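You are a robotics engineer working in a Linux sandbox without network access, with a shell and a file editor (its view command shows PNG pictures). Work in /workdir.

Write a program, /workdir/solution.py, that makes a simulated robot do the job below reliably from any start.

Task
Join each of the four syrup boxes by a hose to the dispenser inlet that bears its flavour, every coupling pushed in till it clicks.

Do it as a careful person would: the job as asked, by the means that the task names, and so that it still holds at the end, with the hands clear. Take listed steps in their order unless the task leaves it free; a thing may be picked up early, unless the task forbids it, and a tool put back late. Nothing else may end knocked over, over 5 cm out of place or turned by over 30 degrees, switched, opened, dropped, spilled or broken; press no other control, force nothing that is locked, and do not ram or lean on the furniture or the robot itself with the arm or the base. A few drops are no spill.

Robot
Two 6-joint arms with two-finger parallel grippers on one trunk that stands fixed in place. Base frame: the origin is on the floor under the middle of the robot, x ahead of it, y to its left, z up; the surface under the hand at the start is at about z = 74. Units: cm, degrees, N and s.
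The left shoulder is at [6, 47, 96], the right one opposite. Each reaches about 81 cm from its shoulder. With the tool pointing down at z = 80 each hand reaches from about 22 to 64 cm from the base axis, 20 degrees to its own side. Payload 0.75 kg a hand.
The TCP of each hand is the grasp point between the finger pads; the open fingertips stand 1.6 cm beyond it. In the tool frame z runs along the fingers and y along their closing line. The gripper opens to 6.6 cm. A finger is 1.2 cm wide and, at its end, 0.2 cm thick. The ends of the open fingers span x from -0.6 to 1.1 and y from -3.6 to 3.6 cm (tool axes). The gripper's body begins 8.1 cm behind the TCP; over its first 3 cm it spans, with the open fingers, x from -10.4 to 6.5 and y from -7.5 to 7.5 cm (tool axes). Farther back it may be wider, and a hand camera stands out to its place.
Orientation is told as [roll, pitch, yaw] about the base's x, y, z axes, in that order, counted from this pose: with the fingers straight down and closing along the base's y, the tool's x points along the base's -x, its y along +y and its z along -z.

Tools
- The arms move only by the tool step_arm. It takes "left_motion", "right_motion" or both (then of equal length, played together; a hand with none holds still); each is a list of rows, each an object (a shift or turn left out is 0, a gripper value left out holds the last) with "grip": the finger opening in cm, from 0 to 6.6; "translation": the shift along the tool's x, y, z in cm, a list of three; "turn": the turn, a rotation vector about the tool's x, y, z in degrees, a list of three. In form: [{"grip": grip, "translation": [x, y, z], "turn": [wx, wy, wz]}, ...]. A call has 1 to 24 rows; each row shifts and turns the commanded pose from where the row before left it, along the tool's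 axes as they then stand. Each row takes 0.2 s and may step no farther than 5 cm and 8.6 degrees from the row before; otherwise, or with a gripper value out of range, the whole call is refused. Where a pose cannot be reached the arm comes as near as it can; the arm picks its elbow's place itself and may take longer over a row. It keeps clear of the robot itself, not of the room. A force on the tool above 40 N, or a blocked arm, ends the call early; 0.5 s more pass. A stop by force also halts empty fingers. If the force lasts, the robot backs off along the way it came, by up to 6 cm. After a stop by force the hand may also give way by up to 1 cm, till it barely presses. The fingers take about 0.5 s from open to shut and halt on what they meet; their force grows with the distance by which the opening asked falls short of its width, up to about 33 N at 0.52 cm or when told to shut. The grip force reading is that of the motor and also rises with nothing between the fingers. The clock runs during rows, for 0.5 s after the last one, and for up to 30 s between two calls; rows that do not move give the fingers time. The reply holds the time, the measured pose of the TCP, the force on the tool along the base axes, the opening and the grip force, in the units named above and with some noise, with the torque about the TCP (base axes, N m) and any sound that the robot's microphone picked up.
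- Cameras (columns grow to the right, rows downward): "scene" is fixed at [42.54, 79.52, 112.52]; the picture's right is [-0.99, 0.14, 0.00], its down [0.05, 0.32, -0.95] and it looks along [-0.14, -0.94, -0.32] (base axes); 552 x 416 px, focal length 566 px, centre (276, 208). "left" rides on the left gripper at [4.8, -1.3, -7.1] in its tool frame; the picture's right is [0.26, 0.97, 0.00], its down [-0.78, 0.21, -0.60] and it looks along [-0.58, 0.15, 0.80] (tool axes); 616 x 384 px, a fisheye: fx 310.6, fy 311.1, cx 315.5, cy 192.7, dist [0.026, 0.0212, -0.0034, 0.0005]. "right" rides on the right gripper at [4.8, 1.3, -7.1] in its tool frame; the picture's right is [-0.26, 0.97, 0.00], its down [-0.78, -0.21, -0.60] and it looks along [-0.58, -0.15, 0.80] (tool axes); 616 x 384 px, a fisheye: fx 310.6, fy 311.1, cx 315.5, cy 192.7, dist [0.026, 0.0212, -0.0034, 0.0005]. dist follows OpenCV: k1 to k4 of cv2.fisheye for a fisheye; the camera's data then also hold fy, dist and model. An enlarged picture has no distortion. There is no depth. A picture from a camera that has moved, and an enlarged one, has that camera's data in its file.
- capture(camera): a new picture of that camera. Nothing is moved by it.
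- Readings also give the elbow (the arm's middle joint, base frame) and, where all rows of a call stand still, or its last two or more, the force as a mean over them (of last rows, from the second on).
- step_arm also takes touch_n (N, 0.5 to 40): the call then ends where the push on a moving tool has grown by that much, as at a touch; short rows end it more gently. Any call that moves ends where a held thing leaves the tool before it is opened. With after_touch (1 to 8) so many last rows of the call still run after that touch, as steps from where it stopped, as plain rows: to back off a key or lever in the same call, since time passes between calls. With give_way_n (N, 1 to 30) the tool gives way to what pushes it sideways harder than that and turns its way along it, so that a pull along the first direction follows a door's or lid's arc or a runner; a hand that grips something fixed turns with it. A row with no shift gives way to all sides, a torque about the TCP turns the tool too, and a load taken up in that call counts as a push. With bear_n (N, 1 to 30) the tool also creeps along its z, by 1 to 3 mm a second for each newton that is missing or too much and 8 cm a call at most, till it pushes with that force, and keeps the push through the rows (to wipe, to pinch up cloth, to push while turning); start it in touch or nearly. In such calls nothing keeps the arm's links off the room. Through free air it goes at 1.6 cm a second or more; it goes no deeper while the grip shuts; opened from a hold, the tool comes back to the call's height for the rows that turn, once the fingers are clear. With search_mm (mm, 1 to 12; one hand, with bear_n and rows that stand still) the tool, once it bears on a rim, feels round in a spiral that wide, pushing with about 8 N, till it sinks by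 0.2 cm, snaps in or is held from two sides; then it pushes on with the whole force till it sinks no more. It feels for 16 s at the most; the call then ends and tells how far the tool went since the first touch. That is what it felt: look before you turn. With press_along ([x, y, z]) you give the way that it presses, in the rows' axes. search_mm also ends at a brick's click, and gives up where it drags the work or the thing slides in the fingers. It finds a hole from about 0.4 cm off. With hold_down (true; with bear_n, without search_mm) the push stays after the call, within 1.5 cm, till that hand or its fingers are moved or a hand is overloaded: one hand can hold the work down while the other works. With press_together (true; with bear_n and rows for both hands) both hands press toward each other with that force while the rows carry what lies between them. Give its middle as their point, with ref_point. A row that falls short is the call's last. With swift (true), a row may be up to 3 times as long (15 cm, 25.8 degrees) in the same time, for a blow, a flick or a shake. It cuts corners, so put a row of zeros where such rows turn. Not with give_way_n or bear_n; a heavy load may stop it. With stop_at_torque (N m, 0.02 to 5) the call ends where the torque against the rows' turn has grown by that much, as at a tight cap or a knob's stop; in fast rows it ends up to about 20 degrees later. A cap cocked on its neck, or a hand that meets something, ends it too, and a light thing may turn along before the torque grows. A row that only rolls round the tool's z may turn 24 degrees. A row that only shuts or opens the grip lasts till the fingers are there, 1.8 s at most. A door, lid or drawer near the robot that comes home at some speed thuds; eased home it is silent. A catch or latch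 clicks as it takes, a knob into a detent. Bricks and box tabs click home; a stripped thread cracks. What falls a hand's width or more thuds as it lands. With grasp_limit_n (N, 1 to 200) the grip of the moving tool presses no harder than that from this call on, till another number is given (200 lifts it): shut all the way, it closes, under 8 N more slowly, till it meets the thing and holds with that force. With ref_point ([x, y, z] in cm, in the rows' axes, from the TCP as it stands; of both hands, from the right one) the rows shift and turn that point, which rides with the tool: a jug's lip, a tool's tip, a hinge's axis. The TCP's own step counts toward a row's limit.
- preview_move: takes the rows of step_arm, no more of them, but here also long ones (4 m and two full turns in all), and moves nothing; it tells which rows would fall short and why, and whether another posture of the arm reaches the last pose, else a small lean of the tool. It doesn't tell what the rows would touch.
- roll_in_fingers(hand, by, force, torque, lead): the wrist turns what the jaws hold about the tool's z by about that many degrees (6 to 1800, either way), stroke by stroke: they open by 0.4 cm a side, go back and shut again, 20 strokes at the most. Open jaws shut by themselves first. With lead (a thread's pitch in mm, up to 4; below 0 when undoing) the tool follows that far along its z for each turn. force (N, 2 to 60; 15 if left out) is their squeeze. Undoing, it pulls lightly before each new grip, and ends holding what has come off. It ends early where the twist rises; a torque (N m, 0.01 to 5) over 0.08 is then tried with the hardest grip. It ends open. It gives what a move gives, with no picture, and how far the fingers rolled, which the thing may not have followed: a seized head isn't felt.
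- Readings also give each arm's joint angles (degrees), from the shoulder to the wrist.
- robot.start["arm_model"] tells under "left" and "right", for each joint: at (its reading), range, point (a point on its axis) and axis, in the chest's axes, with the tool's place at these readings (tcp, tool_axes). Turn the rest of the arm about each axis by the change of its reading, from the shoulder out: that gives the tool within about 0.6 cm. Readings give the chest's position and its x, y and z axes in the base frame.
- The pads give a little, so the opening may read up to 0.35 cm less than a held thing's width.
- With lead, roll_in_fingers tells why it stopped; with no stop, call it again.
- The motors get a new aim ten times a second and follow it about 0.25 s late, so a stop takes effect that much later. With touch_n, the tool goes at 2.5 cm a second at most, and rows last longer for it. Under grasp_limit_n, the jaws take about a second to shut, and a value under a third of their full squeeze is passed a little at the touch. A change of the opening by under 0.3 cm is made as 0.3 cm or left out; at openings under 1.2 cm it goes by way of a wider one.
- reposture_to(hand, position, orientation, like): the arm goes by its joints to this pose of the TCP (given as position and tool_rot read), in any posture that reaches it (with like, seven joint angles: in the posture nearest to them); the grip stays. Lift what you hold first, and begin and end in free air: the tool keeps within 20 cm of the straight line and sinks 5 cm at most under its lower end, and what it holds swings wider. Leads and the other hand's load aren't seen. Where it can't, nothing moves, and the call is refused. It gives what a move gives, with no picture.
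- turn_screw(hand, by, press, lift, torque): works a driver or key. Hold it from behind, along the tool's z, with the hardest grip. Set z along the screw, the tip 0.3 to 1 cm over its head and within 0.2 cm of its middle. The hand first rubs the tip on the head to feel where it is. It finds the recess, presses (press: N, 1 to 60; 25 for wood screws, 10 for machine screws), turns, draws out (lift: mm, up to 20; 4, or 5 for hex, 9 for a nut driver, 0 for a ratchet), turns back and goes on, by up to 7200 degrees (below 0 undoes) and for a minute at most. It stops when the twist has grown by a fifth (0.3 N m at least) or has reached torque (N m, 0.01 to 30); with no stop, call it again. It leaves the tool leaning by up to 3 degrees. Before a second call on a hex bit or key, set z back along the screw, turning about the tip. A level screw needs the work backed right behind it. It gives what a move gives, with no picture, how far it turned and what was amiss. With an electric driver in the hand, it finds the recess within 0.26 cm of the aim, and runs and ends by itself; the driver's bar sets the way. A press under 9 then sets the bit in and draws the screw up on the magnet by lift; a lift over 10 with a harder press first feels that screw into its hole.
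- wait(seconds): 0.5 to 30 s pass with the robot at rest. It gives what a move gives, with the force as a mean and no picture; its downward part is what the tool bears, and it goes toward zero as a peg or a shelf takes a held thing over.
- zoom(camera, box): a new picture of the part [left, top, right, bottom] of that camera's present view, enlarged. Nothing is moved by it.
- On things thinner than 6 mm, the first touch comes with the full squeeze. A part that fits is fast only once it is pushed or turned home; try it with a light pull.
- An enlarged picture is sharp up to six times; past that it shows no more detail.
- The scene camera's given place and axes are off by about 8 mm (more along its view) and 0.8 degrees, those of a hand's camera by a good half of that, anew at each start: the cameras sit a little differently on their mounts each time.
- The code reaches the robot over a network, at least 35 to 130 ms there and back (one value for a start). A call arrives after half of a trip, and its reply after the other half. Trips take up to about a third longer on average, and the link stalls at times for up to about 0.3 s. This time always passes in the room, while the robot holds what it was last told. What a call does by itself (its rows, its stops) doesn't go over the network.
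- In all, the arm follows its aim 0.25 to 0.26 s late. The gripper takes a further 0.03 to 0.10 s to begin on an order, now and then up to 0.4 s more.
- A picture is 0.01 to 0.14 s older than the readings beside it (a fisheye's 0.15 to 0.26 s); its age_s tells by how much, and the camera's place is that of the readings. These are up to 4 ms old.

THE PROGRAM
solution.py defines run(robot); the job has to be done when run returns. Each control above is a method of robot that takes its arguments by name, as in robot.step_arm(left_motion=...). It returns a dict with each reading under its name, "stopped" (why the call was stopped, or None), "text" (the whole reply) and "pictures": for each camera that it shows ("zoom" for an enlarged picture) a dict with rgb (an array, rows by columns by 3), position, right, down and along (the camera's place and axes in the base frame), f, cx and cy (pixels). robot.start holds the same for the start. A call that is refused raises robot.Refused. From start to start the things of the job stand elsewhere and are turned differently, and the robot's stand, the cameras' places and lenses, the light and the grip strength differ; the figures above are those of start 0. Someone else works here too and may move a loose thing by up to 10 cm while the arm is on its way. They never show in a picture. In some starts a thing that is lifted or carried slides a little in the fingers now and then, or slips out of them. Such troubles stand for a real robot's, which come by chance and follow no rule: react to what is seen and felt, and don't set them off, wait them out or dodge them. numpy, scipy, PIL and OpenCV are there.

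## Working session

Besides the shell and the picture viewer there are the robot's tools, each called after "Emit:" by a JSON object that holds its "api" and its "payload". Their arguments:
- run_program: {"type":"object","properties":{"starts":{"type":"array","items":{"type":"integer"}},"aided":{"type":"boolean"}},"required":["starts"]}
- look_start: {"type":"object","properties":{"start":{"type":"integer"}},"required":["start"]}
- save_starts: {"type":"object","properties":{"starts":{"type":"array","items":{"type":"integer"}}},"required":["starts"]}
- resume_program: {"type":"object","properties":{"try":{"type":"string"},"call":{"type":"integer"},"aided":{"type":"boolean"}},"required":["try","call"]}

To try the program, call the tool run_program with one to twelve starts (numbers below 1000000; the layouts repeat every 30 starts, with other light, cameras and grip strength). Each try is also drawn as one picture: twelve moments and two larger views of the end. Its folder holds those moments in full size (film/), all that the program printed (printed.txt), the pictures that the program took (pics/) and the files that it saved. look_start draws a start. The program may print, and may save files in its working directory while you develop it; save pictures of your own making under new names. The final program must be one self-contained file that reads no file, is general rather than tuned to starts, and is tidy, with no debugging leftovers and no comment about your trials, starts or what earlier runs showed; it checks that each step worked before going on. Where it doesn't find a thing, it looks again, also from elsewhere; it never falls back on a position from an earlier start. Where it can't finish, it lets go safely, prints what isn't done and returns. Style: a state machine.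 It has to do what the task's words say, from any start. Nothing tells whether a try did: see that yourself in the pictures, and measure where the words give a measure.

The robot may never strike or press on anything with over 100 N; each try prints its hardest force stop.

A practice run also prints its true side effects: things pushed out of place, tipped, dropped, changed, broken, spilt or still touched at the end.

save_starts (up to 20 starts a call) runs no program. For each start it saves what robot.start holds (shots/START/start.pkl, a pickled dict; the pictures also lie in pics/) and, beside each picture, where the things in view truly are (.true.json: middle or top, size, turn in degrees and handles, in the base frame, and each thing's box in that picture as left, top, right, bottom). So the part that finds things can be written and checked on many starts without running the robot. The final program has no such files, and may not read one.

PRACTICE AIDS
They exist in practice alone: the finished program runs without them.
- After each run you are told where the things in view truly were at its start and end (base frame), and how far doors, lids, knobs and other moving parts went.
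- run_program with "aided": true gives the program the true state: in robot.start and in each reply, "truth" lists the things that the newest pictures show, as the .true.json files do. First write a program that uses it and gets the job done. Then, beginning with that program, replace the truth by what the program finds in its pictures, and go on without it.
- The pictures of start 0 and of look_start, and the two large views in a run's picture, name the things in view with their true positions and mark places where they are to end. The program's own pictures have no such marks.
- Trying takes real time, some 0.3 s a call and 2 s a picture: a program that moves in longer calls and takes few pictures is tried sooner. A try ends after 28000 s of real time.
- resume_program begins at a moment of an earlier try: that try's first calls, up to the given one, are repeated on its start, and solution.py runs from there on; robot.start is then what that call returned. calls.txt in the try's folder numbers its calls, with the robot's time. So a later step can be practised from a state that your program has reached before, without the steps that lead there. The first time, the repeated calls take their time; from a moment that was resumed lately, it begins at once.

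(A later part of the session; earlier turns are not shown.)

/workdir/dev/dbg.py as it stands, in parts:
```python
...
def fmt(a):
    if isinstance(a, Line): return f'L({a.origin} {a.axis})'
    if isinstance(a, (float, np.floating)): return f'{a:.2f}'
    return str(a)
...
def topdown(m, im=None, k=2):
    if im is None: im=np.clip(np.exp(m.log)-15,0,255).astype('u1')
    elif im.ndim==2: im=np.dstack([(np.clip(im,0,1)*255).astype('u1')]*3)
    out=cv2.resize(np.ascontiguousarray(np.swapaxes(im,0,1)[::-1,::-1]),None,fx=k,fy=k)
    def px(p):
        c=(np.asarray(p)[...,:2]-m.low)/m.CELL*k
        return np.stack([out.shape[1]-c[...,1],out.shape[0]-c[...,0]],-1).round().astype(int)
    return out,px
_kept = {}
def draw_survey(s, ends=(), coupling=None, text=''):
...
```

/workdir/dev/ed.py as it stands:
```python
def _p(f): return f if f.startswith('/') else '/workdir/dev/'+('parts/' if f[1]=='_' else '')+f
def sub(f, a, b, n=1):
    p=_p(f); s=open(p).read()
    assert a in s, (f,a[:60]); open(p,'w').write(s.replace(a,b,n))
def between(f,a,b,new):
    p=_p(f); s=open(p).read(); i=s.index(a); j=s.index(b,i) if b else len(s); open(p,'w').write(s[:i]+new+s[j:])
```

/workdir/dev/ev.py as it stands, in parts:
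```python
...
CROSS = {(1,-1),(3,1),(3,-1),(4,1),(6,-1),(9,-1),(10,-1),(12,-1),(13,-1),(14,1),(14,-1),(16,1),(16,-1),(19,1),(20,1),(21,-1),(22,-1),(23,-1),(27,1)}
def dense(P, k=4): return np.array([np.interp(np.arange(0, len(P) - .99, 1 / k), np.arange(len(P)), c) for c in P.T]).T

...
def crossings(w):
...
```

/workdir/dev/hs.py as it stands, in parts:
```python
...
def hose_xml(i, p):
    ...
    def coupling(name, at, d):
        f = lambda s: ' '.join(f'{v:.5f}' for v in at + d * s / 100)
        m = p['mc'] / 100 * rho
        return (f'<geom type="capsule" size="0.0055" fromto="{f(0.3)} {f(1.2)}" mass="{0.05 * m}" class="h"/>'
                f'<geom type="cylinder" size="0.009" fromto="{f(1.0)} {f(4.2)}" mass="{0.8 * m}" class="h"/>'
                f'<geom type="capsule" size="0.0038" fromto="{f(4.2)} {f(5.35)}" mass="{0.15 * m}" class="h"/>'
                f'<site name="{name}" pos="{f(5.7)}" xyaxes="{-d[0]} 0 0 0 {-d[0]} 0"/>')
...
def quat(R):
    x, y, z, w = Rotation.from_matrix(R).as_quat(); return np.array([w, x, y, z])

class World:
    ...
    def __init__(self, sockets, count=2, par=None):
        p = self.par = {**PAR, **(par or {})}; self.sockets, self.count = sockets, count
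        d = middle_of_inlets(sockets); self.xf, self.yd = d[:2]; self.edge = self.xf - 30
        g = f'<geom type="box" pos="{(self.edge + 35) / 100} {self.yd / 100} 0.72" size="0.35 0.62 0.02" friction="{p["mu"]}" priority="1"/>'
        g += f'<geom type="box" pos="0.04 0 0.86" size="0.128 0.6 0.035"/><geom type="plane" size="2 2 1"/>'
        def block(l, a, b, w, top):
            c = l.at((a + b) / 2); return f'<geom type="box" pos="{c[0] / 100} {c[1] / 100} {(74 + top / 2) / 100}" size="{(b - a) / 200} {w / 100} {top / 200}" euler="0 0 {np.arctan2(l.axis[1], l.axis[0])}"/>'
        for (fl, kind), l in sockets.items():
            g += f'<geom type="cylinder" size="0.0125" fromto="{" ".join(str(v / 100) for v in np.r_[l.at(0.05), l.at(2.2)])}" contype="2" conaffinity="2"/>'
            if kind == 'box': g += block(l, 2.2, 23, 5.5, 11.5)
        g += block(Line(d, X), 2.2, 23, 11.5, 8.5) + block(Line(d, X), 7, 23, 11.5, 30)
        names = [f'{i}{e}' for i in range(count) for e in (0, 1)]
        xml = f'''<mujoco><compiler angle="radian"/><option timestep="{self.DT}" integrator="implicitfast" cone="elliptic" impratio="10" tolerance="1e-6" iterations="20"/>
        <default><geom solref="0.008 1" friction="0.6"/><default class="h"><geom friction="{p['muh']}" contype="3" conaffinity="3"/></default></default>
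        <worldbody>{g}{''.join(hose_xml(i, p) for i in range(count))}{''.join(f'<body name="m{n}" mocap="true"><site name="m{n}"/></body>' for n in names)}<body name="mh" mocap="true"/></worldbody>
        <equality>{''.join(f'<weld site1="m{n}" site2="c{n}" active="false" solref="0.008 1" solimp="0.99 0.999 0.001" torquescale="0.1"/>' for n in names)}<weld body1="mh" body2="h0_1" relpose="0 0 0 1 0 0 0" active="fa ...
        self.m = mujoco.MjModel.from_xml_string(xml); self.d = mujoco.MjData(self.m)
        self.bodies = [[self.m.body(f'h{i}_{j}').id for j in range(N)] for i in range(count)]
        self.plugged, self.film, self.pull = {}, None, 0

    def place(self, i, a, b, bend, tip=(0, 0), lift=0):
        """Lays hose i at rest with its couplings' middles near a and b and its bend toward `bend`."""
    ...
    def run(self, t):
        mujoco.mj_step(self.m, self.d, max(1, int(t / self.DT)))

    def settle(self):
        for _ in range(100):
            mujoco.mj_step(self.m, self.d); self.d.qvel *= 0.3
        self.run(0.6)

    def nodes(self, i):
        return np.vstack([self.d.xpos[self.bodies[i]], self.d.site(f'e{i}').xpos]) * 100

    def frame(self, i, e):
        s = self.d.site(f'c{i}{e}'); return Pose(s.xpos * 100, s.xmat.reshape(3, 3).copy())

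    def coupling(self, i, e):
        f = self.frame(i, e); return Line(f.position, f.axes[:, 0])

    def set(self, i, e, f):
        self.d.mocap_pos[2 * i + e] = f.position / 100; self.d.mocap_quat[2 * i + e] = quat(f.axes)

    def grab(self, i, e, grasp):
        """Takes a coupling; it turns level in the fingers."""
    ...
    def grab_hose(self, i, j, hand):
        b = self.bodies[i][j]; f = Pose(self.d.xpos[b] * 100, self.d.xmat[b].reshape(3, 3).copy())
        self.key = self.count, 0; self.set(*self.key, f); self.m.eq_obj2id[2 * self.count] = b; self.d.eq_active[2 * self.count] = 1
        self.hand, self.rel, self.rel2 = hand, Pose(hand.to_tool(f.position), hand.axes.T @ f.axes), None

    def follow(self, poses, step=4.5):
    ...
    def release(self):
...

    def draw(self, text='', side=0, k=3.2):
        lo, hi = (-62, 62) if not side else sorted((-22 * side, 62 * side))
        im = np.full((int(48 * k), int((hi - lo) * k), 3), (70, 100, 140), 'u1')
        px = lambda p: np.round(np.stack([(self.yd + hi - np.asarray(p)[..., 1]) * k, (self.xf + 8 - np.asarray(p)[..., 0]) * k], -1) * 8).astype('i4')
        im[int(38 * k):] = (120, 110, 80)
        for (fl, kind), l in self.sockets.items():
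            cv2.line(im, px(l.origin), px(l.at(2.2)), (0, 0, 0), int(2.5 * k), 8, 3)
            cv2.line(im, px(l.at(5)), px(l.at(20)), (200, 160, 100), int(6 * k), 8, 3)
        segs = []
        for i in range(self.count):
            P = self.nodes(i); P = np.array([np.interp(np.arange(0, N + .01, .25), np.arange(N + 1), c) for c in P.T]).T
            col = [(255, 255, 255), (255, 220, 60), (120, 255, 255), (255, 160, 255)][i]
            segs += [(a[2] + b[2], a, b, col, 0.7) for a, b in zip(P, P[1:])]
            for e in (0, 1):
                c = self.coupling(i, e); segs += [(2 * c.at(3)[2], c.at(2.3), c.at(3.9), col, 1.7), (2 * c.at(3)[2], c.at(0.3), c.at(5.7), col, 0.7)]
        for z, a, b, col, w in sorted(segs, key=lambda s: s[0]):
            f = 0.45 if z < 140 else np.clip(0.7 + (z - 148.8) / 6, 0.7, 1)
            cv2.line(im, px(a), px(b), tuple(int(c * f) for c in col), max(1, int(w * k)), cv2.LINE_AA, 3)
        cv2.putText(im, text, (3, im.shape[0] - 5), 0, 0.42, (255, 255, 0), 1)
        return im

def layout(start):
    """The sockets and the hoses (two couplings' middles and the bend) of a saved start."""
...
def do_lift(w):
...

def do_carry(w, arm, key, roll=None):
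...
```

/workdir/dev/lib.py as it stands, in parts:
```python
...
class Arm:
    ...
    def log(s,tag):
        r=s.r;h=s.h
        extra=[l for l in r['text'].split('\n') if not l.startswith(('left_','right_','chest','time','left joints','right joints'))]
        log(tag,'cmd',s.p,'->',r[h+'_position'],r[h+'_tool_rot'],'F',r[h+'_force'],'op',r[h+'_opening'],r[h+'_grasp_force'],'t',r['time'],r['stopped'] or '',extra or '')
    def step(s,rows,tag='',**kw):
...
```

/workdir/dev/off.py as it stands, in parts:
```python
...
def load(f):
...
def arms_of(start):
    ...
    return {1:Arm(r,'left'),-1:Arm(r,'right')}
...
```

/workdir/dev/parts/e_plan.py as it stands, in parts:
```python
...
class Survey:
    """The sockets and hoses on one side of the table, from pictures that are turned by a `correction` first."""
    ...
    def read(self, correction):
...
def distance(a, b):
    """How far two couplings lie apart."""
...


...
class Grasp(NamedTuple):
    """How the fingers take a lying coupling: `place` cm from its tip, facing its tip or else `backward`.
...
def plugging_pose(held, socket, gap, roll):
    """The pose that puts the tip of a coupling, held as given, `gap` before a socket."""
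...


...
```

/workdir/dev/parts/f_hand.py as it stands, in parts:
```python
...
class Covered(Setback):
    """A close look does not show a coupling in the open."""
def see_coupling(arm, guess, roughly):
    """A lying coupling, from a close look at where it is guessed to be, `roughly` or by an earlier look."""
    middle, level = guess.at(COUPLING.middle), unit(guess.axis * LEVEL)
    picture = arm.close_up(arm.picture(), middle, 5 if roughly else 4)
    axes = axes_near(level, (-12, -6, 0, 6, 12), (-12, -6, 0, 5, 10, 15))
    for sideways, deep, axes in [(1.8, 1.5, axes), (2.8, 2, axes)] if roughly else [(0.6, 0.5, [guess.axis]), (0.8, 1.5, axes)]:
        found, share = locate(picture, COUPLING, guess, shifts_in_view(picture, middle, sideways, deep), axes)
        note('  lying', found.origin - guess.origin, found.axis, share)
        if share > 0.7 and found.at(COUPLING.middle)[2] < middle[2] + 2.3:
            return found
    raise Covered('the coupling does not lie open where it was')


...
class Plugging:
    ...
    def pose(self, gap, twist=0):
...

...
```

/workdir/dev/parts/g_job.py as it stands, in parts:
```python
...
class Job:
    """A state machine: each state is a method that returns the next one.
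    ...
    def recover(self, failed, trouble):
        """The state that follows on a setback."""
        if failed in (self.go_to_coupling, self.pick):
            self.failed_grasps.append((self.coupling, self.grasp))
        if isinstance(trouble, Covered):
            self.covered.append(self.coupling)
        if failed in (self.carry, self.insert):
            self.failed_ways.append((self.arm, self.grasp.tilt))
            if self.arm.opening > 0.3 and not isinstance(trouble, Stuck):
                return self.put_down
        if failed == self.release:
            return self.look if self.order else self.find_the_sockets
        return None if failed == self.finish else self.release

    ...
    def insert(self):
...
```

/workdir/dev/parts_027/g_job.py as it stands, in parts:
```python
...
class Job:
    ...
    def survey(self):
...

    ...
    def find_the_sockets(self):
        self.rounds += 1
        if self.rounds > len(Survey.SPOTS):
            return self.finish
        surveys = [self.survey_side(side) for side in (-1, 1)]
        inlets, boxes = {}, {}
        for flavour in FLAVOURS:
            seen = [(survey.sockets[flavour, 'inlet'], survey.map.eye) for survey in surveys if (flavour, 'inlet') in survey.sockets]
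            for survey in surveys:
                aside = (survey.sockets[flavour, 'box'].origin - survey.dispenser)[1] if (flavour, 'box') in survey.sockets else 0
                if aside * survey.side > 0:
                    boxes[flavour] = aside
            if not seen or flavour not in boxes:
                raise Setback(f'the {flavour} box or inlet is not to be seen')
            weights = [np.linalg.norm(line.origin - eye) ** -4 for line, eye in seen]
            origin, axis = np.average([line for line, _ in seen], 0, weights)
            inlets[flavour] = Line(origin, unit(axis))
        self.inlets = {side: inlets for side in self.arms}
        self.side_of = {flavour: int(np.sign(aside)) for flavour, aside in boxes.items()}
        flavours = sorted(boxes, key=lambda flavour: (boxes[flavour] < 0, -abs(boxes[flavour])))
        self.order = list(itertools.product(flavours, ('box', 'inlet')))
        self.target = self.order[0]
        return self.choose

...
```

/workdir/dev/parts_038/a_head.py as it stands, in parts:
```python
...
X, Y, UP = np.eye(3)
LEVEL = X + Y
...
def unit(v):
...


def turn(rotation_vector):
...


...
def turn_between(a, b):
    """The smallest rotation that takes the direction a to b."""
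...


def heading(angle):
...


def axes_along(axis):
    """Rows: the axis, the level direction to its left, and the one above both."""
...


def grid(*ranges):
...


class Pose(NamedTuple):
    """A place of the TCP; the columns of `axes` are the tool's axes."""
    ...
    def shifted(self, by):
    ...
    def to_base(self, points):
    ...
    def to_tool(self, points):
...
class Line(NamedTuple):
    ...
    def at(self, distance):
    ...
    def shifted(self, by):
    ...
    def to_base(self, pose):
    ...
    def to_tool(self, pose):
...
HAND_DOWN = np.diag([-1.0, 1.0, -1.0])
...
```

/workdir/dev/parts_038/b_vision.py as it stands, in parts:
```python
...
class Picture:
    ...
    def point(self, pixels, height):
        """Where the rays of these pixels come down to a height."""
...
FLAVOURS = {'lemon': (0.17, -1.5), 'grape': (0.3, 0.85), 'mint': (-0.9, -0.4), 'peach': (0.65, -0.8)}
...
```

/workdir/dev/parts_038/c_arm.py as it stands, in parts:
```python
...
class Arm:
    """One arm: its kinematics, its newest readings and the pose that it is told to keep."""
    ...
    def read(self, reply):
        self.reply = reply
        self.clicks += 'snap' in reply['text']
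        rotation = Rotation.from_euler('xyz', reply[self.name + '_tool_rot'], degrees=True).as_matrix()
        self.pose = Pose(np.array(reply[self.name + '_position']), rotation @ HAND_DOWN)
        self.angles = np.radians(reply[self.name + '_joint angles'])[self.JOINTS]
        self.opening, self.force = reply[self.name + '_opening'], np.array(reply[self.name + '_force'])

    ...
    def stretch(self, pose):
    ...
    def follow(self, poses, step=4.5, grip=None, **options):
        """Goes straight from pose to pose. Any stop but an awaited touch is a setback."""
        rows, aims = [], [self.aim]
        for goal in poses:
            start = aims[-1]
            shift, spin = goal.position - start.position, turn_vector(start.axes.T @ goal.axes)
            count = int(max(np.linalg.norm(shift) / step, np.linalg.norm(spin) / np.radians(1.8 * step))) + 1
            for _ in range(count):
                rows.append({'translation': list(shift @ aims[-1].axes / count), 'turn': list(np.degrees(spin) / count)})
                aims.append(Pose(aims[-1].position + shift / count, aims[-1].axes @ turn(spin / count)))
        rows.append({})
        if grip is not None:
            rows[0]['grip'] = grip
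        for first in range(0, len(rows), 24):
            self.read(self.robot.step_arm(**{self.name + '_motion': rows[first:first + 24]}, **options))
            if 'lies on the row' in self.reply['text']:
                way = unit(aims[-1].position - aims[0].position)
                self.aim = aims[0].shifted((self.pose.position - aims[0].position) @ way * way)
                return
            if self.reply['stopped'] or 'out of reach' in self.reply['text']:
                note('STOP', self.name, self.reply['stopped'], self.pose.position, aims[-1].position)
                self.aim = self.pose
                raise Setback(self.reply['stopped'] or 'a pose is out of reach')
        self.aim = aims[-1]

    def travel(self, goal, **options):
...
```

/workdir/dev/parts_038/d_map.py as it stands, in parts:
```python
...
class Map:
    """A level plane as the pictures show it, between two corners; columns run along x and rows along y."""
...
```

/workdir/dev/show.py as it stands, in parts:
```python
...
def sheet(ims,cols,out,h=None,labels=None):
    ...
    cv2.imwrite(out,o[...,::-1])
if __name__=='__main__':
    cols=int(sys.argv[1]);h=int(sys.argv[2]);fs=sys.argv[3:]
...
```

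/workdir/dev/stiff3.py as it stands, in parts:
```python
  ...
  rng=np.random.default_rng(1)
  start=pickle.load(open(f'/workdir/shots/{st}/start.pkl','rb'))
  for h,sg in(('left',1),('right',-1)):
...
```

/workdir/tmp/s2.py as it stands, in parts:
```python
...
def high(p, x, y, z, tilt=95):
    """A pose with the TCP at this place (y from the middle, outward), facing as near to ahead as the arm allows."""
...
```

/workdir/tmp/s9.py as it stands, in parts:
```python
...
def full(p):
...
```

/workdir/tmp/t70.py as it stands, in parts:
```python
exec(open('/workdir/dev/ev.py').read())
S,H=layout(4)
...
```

```bash
cd /workdir; export OMP_NUM_THREADS=1 OPENBLAS_NUM_THREADS=1
sed -i 's/self.edge = self.xf - 30/self.edge = self.xf - 29/; s/im\[int(38 \* k):\]/im[int(37 * k):]/' dev/hs.py
cat > dev/sim.py <<'E'
"""Runs the real state machine on my own hose model, with drawn maps.  sim.py NAME cases... [k=v]"""
exec(open('/workdir/dev/ev.py').read())
import traceback, shutil
OPT = dict(slip=0.02, trouble=1, rounds=30)
R = None
def note(*a): R.log.append(' '.join(fmt(x) for x in a))

class Shot:
    def __init__(self, eye):
        w = R.w; self.eye, self.axes = eye, np.eye(3)
        self.hoses = [(w.nodes(i), w.coupling(i, 0), w.coupling(i, 1)) for i in range(w.count)]
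    def ray(self, p): return -UP

def smooth(P):
    from scipy.interpolate import CubicSpline
    return CubicSpline(np.arange(len(P)), P)(np.arange(0, len(P) - .99, 1 / 4))

def draw_map(self, pictures, low, high, height):
    self.low, self.height = np.array(low[:2]), height; shot, w = pictures[-1], R.w; eye = shot.eye
    size = ((np.array(high[:2]) - self.low) / self.CELL).astype(int); self.points = self.point(np.indices(size).T + 0.5); K = 2
    im = np.full((size[1] * K, size[0] * K, 3), (140, 130, 90), 'u1')
    grow = lambda p: (eye[2] - height) / np.maximum(eye[2] - np.asarray(p)[..., 2:], 5)
    px = lambda p: np.round((((eye + (np.asarray(p) - eye) * grow(p))[..., :2] - self.low) / self.CELL * K - 0.5) * 8).astype('i4')
    def poly(P, col): cv2.fillConvexPoly(im, px(np.array(P)), col, cv2.LINE_AA, 3)
    def bar(a, b, r, col):
        A, B = px(a).astype(float), px(b).astype(float); d = B - A; n = np.array([-d[1], d[0]]) / (np.hypot(*d) + 1e-6); s = r * grow(a)[0] / self.CELL * K * 8
        if np.hypot(*d) < 0.8 * np.linalg.norm(a - b) / self.CELL * K * 8: cv2.circle(im, A.astype('i4'), int(0.8 * s), col, -1, cv2.LINE_AA, 3)
        d = d / (np.hypot(*d) + 1e-6) * 5
        cv2.fillConvexPoly(im, np.array([A + n * s - d, B + n * s + d, B - n * s + d, A - n * s - d]).astype('i4'), col, cv2.LINE_AA, 3)
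    segs = []
    for P, *C in shot.hoses:
        P = smooth(P); segs += [((a[2] + b[2]) / 2, a, b, 0.4, 235) for a, b in zip(P, P[1:])]
        for c in C: segs += [(c.at(3)[2], c.at(0), c.at(1.5), 0.33, 125), (c.at(3)[2] + .01, c.at(1.55), c.at(4.65), 0.9, 200), (c.at(3)[2], c.at(4.7), c.at(5.7), 0.5, 165)]
    segs.sort(key=lambda s: s[0])
    def paint(S):
        for z, a, b, r, g in S: bar(a, b, r, (int(g * .8),) * 3); bar(a, b, r - 0.13, (g,) * 3)
    paint([s for s in segs if 40 < s[0] < 74])
    poly([(w.edge, w.yd - 62, 74), (w.edge, w.yd + 62, 74), (99, w.yd + 62, 74), (99, w.yd - 62, 74)], (95, 122, 150))
    poly([(w.xf + x, w.yd + y, 74.4) for x, y in ((-20.3, -4.5), (-20.3, 4.5), (-3.3, 4.5), (-3.3, -4.5))], (70, 70, 72))
    for (fl, kind), l in w.sockets.items():
        s = axes_along(l.axis)[1] * (5.5 if kind == 'box' else 4); b = l.at(2.2) * LEVEL
        poly([b + s + 74 * UP, b - s + 74 * UP, b - s + 86 * UP + 20 * l.axis, b + s + 86 * UP + 20 * l.axis], (175, 140, 90) if kind == 'box' else (110, 130, 150))
    paint([s for s in segs if s[0] >= 74])
    for (fl, kind), l in w.sockets.items(): bar(l.origin, l.at(2.2), 1.25, dict(lemon=(200, 170, 20), grape=(90, 50, 150), mint=(30, 130, 70), peach=(220, 110, 40))[fl])
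    poly([(-30, -99, 89.5), (-30, 99, 89.5), (14.5, 99, 89.5), (14.5, -99, 89.5)], (35, 35, 35))
    im = cv2.GaussianBlur(cv2.resize(im, None, fx=1 / K, fy=1 / K, interpolation=cv2.INTER_AREA).astype('f4'), (0, 0), 0.6)
    im += R.noise.normal(0, 2, im.shape[:2])[..., None]
    self.clear = np.abs(self.points[..., 1] - eye[1] + 5 * np.sign(w.yd - eye[1])) < 37 if len(pictures) > 1 else np.ones(size[::-1], bool)
    self.log = np.log(np.clip(im, 0, 255) + 15).astype('f4')
Map.__init__ = draw_map
def join_views(p): pass
def socket_map(p): return None
def find_sockets(a): return dict(R.w.sockets)
def track_sockets(a, known): return dict(R.w.sockets), set(known)
Arm.calibrate_camera = lambda self: None
Arm.picture = lambda self: Shot(self.pose.to_base(self.camera))
Arm.close_up = lambda self, o, *a: o
Survey.amend = lambda *a: None

def others(i, e):
    w = R.w; P = []
    for j in range(w.count):
        Q = dense(w.nodes(j), 8); P.append(Q if j != i else Q[24:] if e == 0 else Q[:-24])
        P += [w.coupling(j, f).at(np.arange(0, 5.7, .4)[:, None]) for f in (0, 1) if (j, f) != (i, e)]
    return np.vstack(P)

def see_coupling(arm, guess, roughly):
    w = R.w; d, i, e = min((distance(w.coupling(i, e), guess) + 9 * (w.coupling(i, e).axis @ guess.axis < 0.85), i, e) for i in range(w.count) for e in (0, 1))
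    c = w.coupling(i, e); body = c.at(np.arange(1, 5.3, 0.4)[:, None]); P = others(i, e); P = P[P[:, 2] > c.at(3)[2] + 0.3]
    hidden = (cdist(body[:, :2], P[:, :2]).min(1) < 0.6).mean() if len(P) else 0
    if d > 2.8 or not 74 < c.at(3.1)[2] < 77.2 or abs(c.axis[2]) > 0.36 or hidden > 0.22:
        note('  not seen', d, c.at(3.1)[2], c.axis[2], hidden); raise Covered('the coupling does not lie open where it was')
    return c
def see_held(arm, picture, held): return R.w.coupling(*R.key).to_tool(arm.pose) if R.key else held
def search_socket(arm, overview, flavour, guess): return min(R.w.sockets.values(), key=lambda s: np.linalg.norm(s.origin - guess.origin))
class Plugging:
    def __init__(self, arm, held, socket, flavour, roll):
        self.arm, self.socket, self.pose = arm, socket, lambda gap: plugging_pose(held, socket, gap, roll); front = self.pose(4.5)
        arm.travel(front.shifted(front.axes @ [0, -1.2 * arm.side, 0] + 0.7 * UP), step=3)
    def rehearse(self): pass
    def line_up(self): pass
    def press_home(self):
        self.arm.follow([self.pose(2.4), self.pose(0.1)], step=2); w = R.w; key = next(k for k, s in w.sockets.items() if np.linalg.norm(s.origin - self.socket.origin) < 1)
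        f = w.frame(*R.key); w.set(*R.key, f.shifted(1.5 * self.socket.axis)); w.plugged[key] = R.key; R.key = None; w.run(0.4); return True

class Robot:
    class Refused(Exception): pass
    def __init__(self, st, seed):
        self.start = pickle.load(open(f'/workdir/shots/{st}/start.pkl', 'rb')); S, H = layout(st); rng = self.rng = np.random.default_rng([st, seed]); self.noise = np.random.default_rng(1)
        self.w = w = World(S, 4, dict(Lg=rng.uniform(13, 19), mc=rng.uniform(15, 40), mu=rng.uniform(0.3, 0.8), muh=rng.uniform(0.6, 1.0)))
        self.name, self.log, self.ims, self.events, self.key, self.t, self.limit = f'{st}.{seed}', [], [], [], None, 0, 200
        for i, (a, b, bend) in enumerate(H[1] + H[-1]):
            j = rng.normal(0, 0.5, 3) * (seed > 0); j[0] = abs(j[0]); w.place(i, a + j, b + j, bend + j + rng.normal(0, 0.7, 3) * (seed > 0), (rng.uniform(-3, 3), 0), lift=0.2)
        slow = False
        for k in (0, 2):
            C = crossings(types.SimpleNamespace(nodes=lambda i: w.nodes(i + k), yd=w.yd))
            if len(C) == 2:
                (p1, p2), want = [c[0] for c in C], [(1, 1), (1, -1), (-1, 1), (-1, -1)][(seed + k) % 4]; slow = True
                for i, sg in ((k, 1), (k + 1, -1)):
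                    adr = w.m.jnt_qposadr[w.m.body(f'h{i}_0').jntadr[0]]; q = w.d.qpos[adr:adr + 7]; mid = (p1 + p2) / 2; L = np.linalg.norm((p2 - p1)[:2])
                    T = turn(np.cross(unit((p2 - p1) * LEVEL), UP) * sg * (want[1] - want[0]) * 0.45 / max(L, 4))
                    q[:3] = (mid + T @ (q[:3] * 100 - mid) + UP * (sg * (want[0] + want[1]) * 0.25 + 0.5 + 22 * abs(T[2, :2]).max())) / 100
                    q[3:] = quat(T @ Rotation.from_quat(q[[4, 5, 6, 3]]).as_matrix())
                mujoco.mj_forward(w.m, w.d)
        for _ in range(1200 * slow): mujoco.mj_step(w.m, w.d); w.d.qvel *= 0.7
        w.settle()
        self.pose = {n: Arm(self, n).pose for n in ('left', 'right')}; self.opening = dict(left=6.6, right=6.6); self.user = None; self.tension = 0
        self.slippery = OPT['trouble'] and rng.random() < 0.2; self.meddle = rng.integers(0, 9) if OPT['trouble'] and rng.random() < 0.3 else -1
    def event(self, e): self.events.append(e); note('EVENT', e)
    def reply(self, stopped=None, force=np.zeros(3)):
        r = dict(self.start, stopped=stopped, text=stopped or '', time=self.t)
        for n, p in self.pose.items():
            r[n + '_position'] = p.position; r[n + '_tool_rot'] = Rotation.from_matrix(p.axes @ HAND_DOWN).as_euler('xyz', degrees=True)
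            r[n + '_opening'] = self.opening[n]; r[n + '_force'] = force; r[n + '_grasp_force'] = min(self.limit, 33) + 2 * self.tension
        return r
    def reposture_to(self, hand, position, orientation, like): return self.reply()
    def wait(self, seconds): return self.reply()
    def capture(self, camera): return self.reply()
    def parts(self):
        """Points, radii and names of all that is round."""
        w = self.w; P, r, N_ = [], [], []
        for i in range(w.count):
            Q = dense(w.nodes(i), 10); P += list(Q); r += [0.4] * len(Q); N_ += [(i, min(k // 10, N - 1), 1) for k in range(len(Q))]
            for e in (0, 1):
                s = np.arange(0, 5.7, .25); P += list(w.coupling(i, e).at(s[:, None])); r += list(np.where((s > 1.5) & (s < 4.7), .9, .45)); N_ += [(i, e, 0)] * len(s)
        return np.array(P), np.array(r), np.array(N_)
    def shut(self, n):
        P, r, names = self.parts(); h = self.pose[n]; L = h.to_tool(P); w = self.w
        inside = (abs(L[:, 0] - 0.3) < 0.55 + 0.5 * r) & (abs(L[:, 1]) < self.opening[n] / 2) & (L[:, 2] < 1.67) & (L[:, 2] > -2.5)
        if not inside.any(): self.opening[n] = 0; return
        groups = {}
        for k in np.flatnonzero(inside):
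            i, j, hose = names[k]; g = (i, j // 3 if hose else j, hose); g = next((o for o in groups if o[0] == i and abs(L[groups[o][0], 1] - L[k, 1]) < 0.7 and abs(L[groups[o][0], 2] - L[k, 2]) < 1.2), g)
            groups.setdefault(g, []).append(k)
        G = sorted((max(v, key=lambda k: (r[k], -abs(L[k, 0] - 0.3))) for v in groups.values()), key=lambda k: (-r[k], L[k, 2])); k = G[0]
        self.opening[n] = 2 * sum(r[o] for o in G if abs(L[o, 2] - L[k, 2]) < 0.7 * (r[o] + r[k])) - 0.08
        i, j, hose = names[k]; self.user = n; self.lifted = 0
        if len(G) > 1: note('  gripped', len(G))
        if hose: w.grab_hose(i, j, h); self.key = w.key; self.hose = i
        elif (i, j) in w.plugged.values(): self.event('took a plug')
        else:
            f, c = w.frame(i, j), w.coupling(i, j); w.set(i, j, f); w.d.eq_active[2 * i + j] = 1; self.key = w.key = i, j; w.hand = h; self.hose = None
            a = c.axis @ h.axes; a = h.axes @ unit(a * [1, 0, 1]); m = c.at(3.1); m = m - (h.to_tool(m)[1]) * h.axes[:, 1]
            w.rel = Pose(h.to_tool(f.position), h.axes.T @ f.axes); w.rel2 = Pose(h.to_tool(m - 3.1 * a), h.axes.T @ turn_between(c.axis, a) @ f.axes)
    def drop(self):
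        if self.key: self.w.key = self.key; self.w.release()
        self.key, self.tension = None, 0
    def move_a_hose(self):
        w, rng = self.w, self.rng; free = [i for i in range(w.count) if not any(k[0] == i for k in w.plugged.values())]
        for _ in range(30 * bool(free)):
            i = rng.choice(free); s = rng.uniform(4, 10) * heading(rng.uniform(0, 7)); P = np.vstack([w.nodes(i), w.coupling(i, 0).origin, w.coupling(i, 1).origin]); O = np.vstack([dense(w.nodes(j)) for j in range(w.count) if j != i])
            if min(cdist(dense(P + s), O).min(), cdist(dense(P), O).min()) > 1.6 and (P + s)[:, 0].min() > w.edge + 2 and (P + s)[:, 0].max() < w.xf - 3:
                adr = w.m.jnt_qposadr[w.m.body(f'h{i}_0').jntadr[0]]; w.d.qpos[adr:adr + 3] += s / 100; w.run(0.3); note('MOVED', i, s); return
    def step_arm(self, left_motion=None, right_motion=None, grasp_limit_n=None, **options):
        n, rows, w = ('left', left_motion, self.w) if left_motion else ('right', right_motion, self.w); self.limit = grasp_limit_n or self.limit; self.tension = 0
        for row in rows:
            self.t += 0.2; g = row.get('grip')
            if g == 4.2:
                self.meddle -= 1
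                if self.meddle == -1: self.move_a_hose()
            if g == 0: self.shut(n)
            elif g is not None:
                if self.user == n: self.drop(); self.user = None
                self.opening[n] = g
            a = self.pose[n]; b = self.pose[n] = Pose(a.position + a.axes @ row.get('translation', np.zeros(3)), a.axes @ turn(np.radians(row.get('turn', np.zeros(3)))))
            if self.key and self.user == n:
                w.pull = 0; w.key = self.key; w.follow([b], 99); self.lifted += 1; self.tension = w.pull if w.pull > 6 and self.lifted > 2 else 0
                if self.tension > 20:
                    w.run(0.1); w.pull = 0; w.follow([b], 99)
                    if w.pull > 20:
                        w.follow([a], 99); self.pose[n] = a
                        if self.limit < 5 and len(rows) <= 3: self.event('guard'); return self.reply()
                        self.event('TAUT'); return self.reply('force')
                if self.hose is None and self.rng.random() < (OPT['slip'] if self.lifted == 4 else 0.004 * self.slippery):
                    self.event('slip'); self.drop(); self.opening[n] = 0; return self.reply('the held thing left the tool')
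        if self.key and self.user == n: w.run(0.2)
        h, force = self.pose[n], np.zeros(3)
        if self.user is None and h.position[2] < 79:
            tips = h.to_base(grid([-0.2, 0.3, 0.8], np.array([-1, 1]) * (self.opening[n] / 2 + 0.1), [1.67])); P, r, _ = self.parts()
            if tips[:, 2].min() < 74 or ((cdist(tips[:, :2], P[:, :2]) < 0.6 * r) & (tips[:, 2:] < P[:, 2] + 0.5 * r) & (P[:, 2] < 75.3)).any(): force = 10 * UP
        return self.reply(force=force)

def truth_line(j):
    w = R.w; p = j.coupling.at(3.1)
    if j.grasp.on_hose:
        i = int(np.argmin([np.linalg.norm((dense(w.nodes(i)) - p)[:, :2], axis=1).min() for i in range(w.count)])); ks = [k for k, v in w.plugged.items() if v[0] == i]
        return 'VHOSE' if len(ks) == 2 else 'OTHER' if j.anchor and j.anchor not in ks else ''
    d, i, e = min((distance(w.coupling(i, e), j.coupling), i, e) for i in range(w.count) for e in (0, 1)); ks = [k for k, v in w.plugged.items() if v[0] == i]
    return 'PHANTOM' if d > 2.5 else 'WRONG' if ks != ([j.anchor] if j.anchor else []) else ''
def keep(what, *a):
    if what == 'ends': _kept['ends'] = a[1]
    if what == 'survey': _kept.pop('ends', None)
    if what == 'plan':
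        j, arm = a; v = truth_line(j); kind = getattr(j.tug, 'kind', 'tug') if j.grasp.on_hose else {'carry': '', 'put_down': 'shift'}[j.after_pick.__name__]
        text = f'{j.target[0][0]}{j.target[1][0]} {arm.name[0].upper()} {kind}{" ?" * j.doubtful} {v}'; R.story.append(' '.join(text.split()))
        im = draw_survey(j.survey, _kept.get('ends', ()), j.coupling, f'{R.name}:{len(R.ims)} {text}'); px = topdown(j.survey.map, k=1.5)[1]
        if j.grasp.on_hose:
            t = j.tug; cv2.polylines(im, [px([t.stretch.at(3.1)] + [p.position for p in t.way])], False, (0, 255, 255), 2); cv2.line(im, px(t.outcome.at(1)), px(t.outcome.at(5.7)), (0, 255, 0), 2)
        R.ims.append(im); note('MAP', len(R.ims) - 1, text)
        R.states.append((R.w.d.qpos.copy(), dict(R.w.plugged)))
_recover = Job.recover
def _rec(self, failed, trouble):
    R.story.append('!' + failed.__name__[:4] + ':' + ''.join(w[:3] for w in str(trouble).split() if len(w) > 3)[:12])
    if failed.__name__ == 'choose': R.ims.append(draw_survey(self.survey, _kept.get('ends', ()), None, f'{R.name}:{len(R.ims)} {trouble}'))
    if self.attempt > 12 or any(R.w.nodes(i)[:, 2].max() < 70 for i in range(4)): self.rounds = 999
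    return _recover(self, failed, trouble)
Job.recover = _rec
_finish = Job.finish
Job.finish = lambda self: None

def play(case):
    global R
    name, st, seed = case; t = time.time(); R = Robot(st, seed); R.story, R.states = [], []; Job.MOST_ROUNDS = OPT['rounds']; j = Job(R); w = R.w
    try: j.run()
    except Exception: R.event('CRASH'); note(traceback.format_exc())
    pairs = [w.plugged.get((f, 'box'), (8,))[0] == w.plugged.get((f, 'inlet'), (9,))[0] for f in FLAVOURS]
    if any(w.nodes(i)[:, 2].max() < 70 for i in range(4)): R.events.append('LOST')
    elif len(w.plugged) == 8 and not all(pairs): R.events.append('MIXED')
    ok = all(pairs) and not set(R.events) & {'TAUT', 'CRASH', 'took a plug'}
    R.ims.append(cv2.resize(w.draw(R.name + ' end'), R.ims[0].shape[1::-1]))
    pickle.dump(dict(ims=[cv2.imencode('.jpg', i)[1] for i in R.ims], log=R.log, story=R.story, states=R.states), open(f'/workdir/tmp/sim/{name}_{R.name}.pkl', 'wb'))
    out = dict(name=R.name, ok=ok, rounds=j.rounds if j.rounds < 999 else -1, events=R.events, story=R.story, t=time.time() - t)
    with open(f'/workdir/tmp/sim/{name}.txt', 'a') as f: f.write(json.dumps(out) + '\n')

if __name__ == '__main__':
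    name, cases = sys.argv[1], []; os.makedirs('/workdir/tmp/sim', exist_ok=True)
    for a in sys.argv[2:]:
        if a.endswith('.py'): exec(open(a).read())
        elif '=' in a: k, v = a.split('='); (OPT if k in OPT else globals())[k] = eval(v)
        else:
            st, seed = a.split('.'); cases += [(name, s, int(seed)) for s in (range(30) if st == 'all' else sorted({c[0] for c in CROSS}) if st == 'x' else map(int, st.split(',')))]
    if os.path.exists(f'/workdir/tmp/sim/{name}.txt'): os.remove(f'/workdir/tmp/sim/{name}.txt')
    with Pool(2) as pool: pool.map(play, cases, 1)
E
cat > dev/sr.py <<'E'
"""sr.py NAME [all|bad|N]: results of a model run;  sr.py NAME v COLS H case:i,j-k ... : sheet;  sr.py NAME l case from to: log"""
import sys,json,pickle,cv2,numpy as np
from collections import Counter
sys.path.insert(0,'/workdir/dev')
from show import sheet
name=sys.argv[1]; mode=sys.argv[2] if len(sys.argv)>2 else 'bad'
get=lambda c: pickle.load(open(f'/workdir/tmp/sim/{name}_{c}.pkl','rb'))
if mode=='v':
    ims=[]
    for a in sys.argv[5:]:
        c,idx=a.split(':'); I=get(c)['ims']
        for r in idx.split(','):
            lo,hi=(r.split('-')+[r])[:2]; ims+=[cv2.imdecode(i,1) for i in I[int(lo):int(hi)+1]]
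    sheet(ims,int(sys.argv[3]),'/workdir/tmp/v.png',int(sys.argv[4]))
elif mode=='l':
    k=-1
    for l in get(sys.argv[3])['log']:
        if l.startswith('MAP'): k=int(l.split()[1])
        if int(sys.argv[4])<=k<=int(sys.argv[5]) and not l.startswith('   down'): print(l[:600 if 'Trace' in l else 190] if 'Trace' not in l else l[-900:])
else:
    R=[json.loads(l) for l in open(f'/workdir/tmp/sim/{name}.txt')]; R.sort(key=lambda r:[int(x) for x in r['name'].split('.')])
    print(name,f"ok {sum(r['ok'] for r in R)}/{len(R)} steps {np.mean([len(r['story']) for r in R]):.1f} time {np.mean([r['t'] for r in R]):.0f}",dict(Counter(e for r in R for e in set(r['events']))),
          dict(Counter(w for r in R for s in r['story'] for w in (s.split()[2:] if s[0]!='!' else [s]))))
    for r in R:
        if mode=='all' or not r['ok'] or mode.isdigit() and len(r['story'])>=int(mode):
            if mode=='0': continue
            k=0; out=[]
            for s in r['story']:
                if s[0]!='!' or s.startswith('!choo'): s=f'{k}:'*(k%4==0)+s; k+=1
                out.append(s)
            print(r['name'],'ok' if r['ok'] else 'BAD',*sorted(set(r['events'])),'|'.join(out)[:420])
E
time python3 dev/sim.py a 4,0.1; python3 dev/sr.py a all
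```

```text
a ok 0/2 steps 15.5 time 68 {'LOST': 1, 'TAUT': 1} {'!carr:coucanplulie': 1, '!choo:cousee': 1, '!pick:for': 9, '!go_t:coudoeopewhe': 1, 'tug': 1, '!draw:for': 1, 'PHANTOM': 2, '!go_t:hoslonthe': 2, 'WRONG': 2}
0.1 BAD LOST 0:gb L|!carr:coucanplulie|gb L|!choo:cousee
4.1 BAD TAUT 0:mb R|mb R|!pick:for|mb R|!pick:for|mb R|!pick:for|4:mb R|!pick:for|mb R|!pick:for|mb R|!pick:for|mb R|!go_t:coudoeopewhe|8:mb R|!pick:for|mb R tug|!draw:for|mb R PHANTOM|!go_t:hoslonthe|mb R WRONG|!pick:for|12:mb R WRONG|!pick:for|mb R PHANTOM|!go_t:hoslontheWARNING: Nan, Inf or huge value in QACC at DOF 1. The simulation is unstable. Time = 34.4920.


real	1m49.287s
user	2m13.519s
sys	0m0.646s
```

```bash
cd /workdir; python3 dev/sr.py a l 4.1 0 1; python3 dev/sr.py a l 0.1 0 0;  python3 dev/sr.py a v 4 300 4.1:0-3 0.1:0-3
```

```text
MAP 0 mb R  
[22] go_to_coupling
  above 0 0 [-0. -0.  0.] 0.99
[28] pick
  opening 1.72
[33] carry
  guess [0. 0. 0.]
  roll (np.float64(0.7369312224304962), np.float64(10.0)) place 2.69 tilt 2.67
[38] insert
PLUGGED ('mint', 'box')
[41] release
[42] look
EMPTY {('mint', 'box')}
[48] look
[54] choose
  ends 8.8@[48.24 -7.41] 13.2@[45.05 -5.81] 15.1@[51.66  9.58] 31.9@[29.19 -1.  ]
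  target ('mint', 'box') {('right', 25): np.float64(0.0), ('right', 35): np.float64(0.0)}
  plan 14.05 right L([46.55 -3.22 74.9 ] [-0.5  -0.87  0.  ]) Grasp(place=3.3, tilt=25, roll=-10, opening=3.4, backward=False, on_hose=False) carry 
MAP 1 mb R  
[54] go_to_coupling
  above 0 0 [-0.4  0.4  0. ] 0.69
[61] pick
  opening 1.72
EVENT TAUT
STOP right force [44.68 -5.98 78.2 ] [42.36 -8.26 89.  ]
SETBACK pick force
[65] release
[66] look
[74] choose
  ends 13.8@[46.47 -7.23] 14.2@[ 50.46 -10.42] 17.0@[ 51.27 -11.83] 34.8@[ 29.53 -25.77]
  target ('mint', 'box') {('right', 25): np.float64(0.0), ('right', 35): np.float64(0.0)}
  plan 17.62 right L([48.59 -5.11 74.9 ] [-0.71 -0.71  0.  ]) Grasp(place=3.9, tilt=25, roll=0, opening=3.4, backward=False, on_hose=False) carry 
MAP 0 gb L  
[23] go_to_coupling
  above 0 0 [-0. -0.  0.] 1.00
[30] pick
  opening 1.72
[35] carry
  guess [0. 0. 0.]
  roll (np.float64(6.400894064909302), np.float64(-20.0)) place 2.30 tilt 1.40
SETBACK carry the coupling cannot be plugged in as it lies in the fingers
[41] put_down
  rest 0.00 L([39.48 -4.7  74.9 ] [0.02 1.   0.  ]) Grasp(place=3.3, tilt=25, roll=0, opening=2.7, backward=False, on_hose=False)
  laid [0.  0.  0.3]
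[49] release
[51] look
[58] choose
  ends 11.4@[30.35  2.01] 15.3@[51.4  9. ] 19.3@[39.97 -2.  ] 26.2@[45.   8.6]
  target ('grape', 'box') {('left', 25): np.float64(2.0), ('left', 35): np.float64(0.0)}
  plan 12.08 left L([28.85 -0.58 74.9 ] [0.5  0.87 0.  ]) Grasp(place=3.3, tilt=35, roll=0, opening=3.4, backward=False, on_hose=False) carry 
```

View /workdir/tmp/v.png

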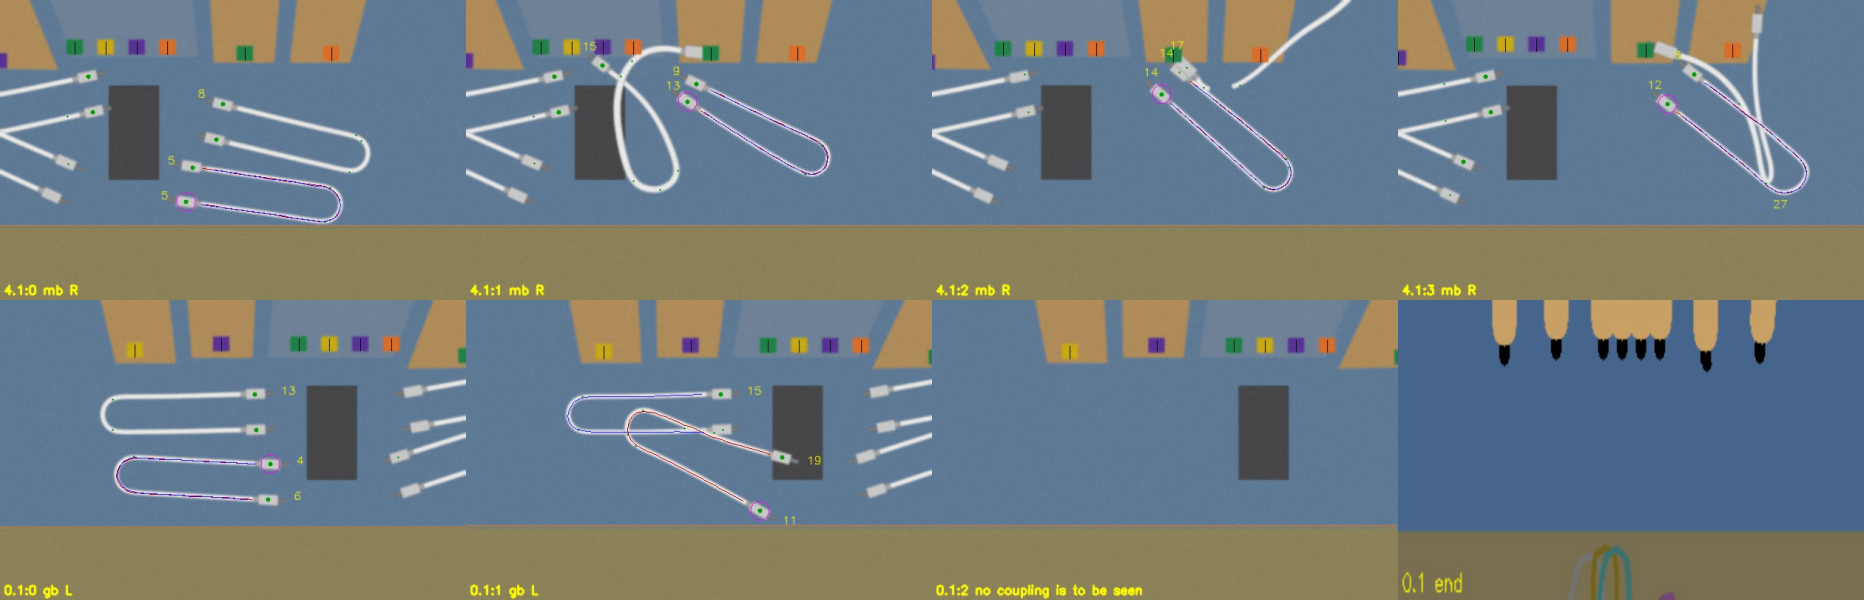

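```bash
cd /workdir; export OMP_NUM_THREADS=1 OPENBLAS_NUM_THREADS=1
python3 - <<'E'
import sys; sys.path.insert(0,'dev')
from ed import *
sub('hs.py','''mass="{0.15 * m}" class="h"/>''','''mass="{0.15 * m}" class="h" contype="1" conaffinity="1"/>''')
sub('hs.py','''mass="{0.8 * m}" class="h"/>''','''mass="{0.8 * m}" class="h" contype="1" conaffinity="1"/>''')
sub('hs.py','''solimp="0.99 0.999 0.001" torquescale="0.1"/>\'''','''solimp="0.995 0.999 0.001" torquescale="1"/>\'''')
E
cat > tmp/t72.py <<'E'
exec(open('/workdir/dev/ev.py').read())
S,H=layout(4)
w=World(S,2,dict(Lg=16,mu=0.5))
for i,h in enumerate(H[-1]): w.place(i,*h,lift=0.2)
w.settle(); w.grab(0,0,Grasp()); do_lift(w); print(w.coupling(0,0), w.held.to_base(w.hand), w.pull)
do_carry(w,arms_of(4)[-1],('mint','box')); print(w.coupling(0,0),w.pull)
E
python3 tmp/t72.py; grep -c torquescale dev/hs.py; grep -o 'solimp="[^"]*" torquescale="[^"]*"' dev/hs.py
```

```text
Line(origin=array([26.39,  0.97, 88.05]), axis=array([-0.15, -0.99, -0.01])) Line(origin=array([26.39,  0.97, 88.05]), axis=array([-0.15, -0.99, -0.  ])) 0.2945257872489398
Line(origin=array([ 50.2, -10. ,  78.2]), axis=array([-1., -0., -0.])) 0.4905474285106842
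1
solimp="0.995 0.999 0.001" torquescale="1"
solimp="0.99 0.999 0.001" torquescale="0.1"
```

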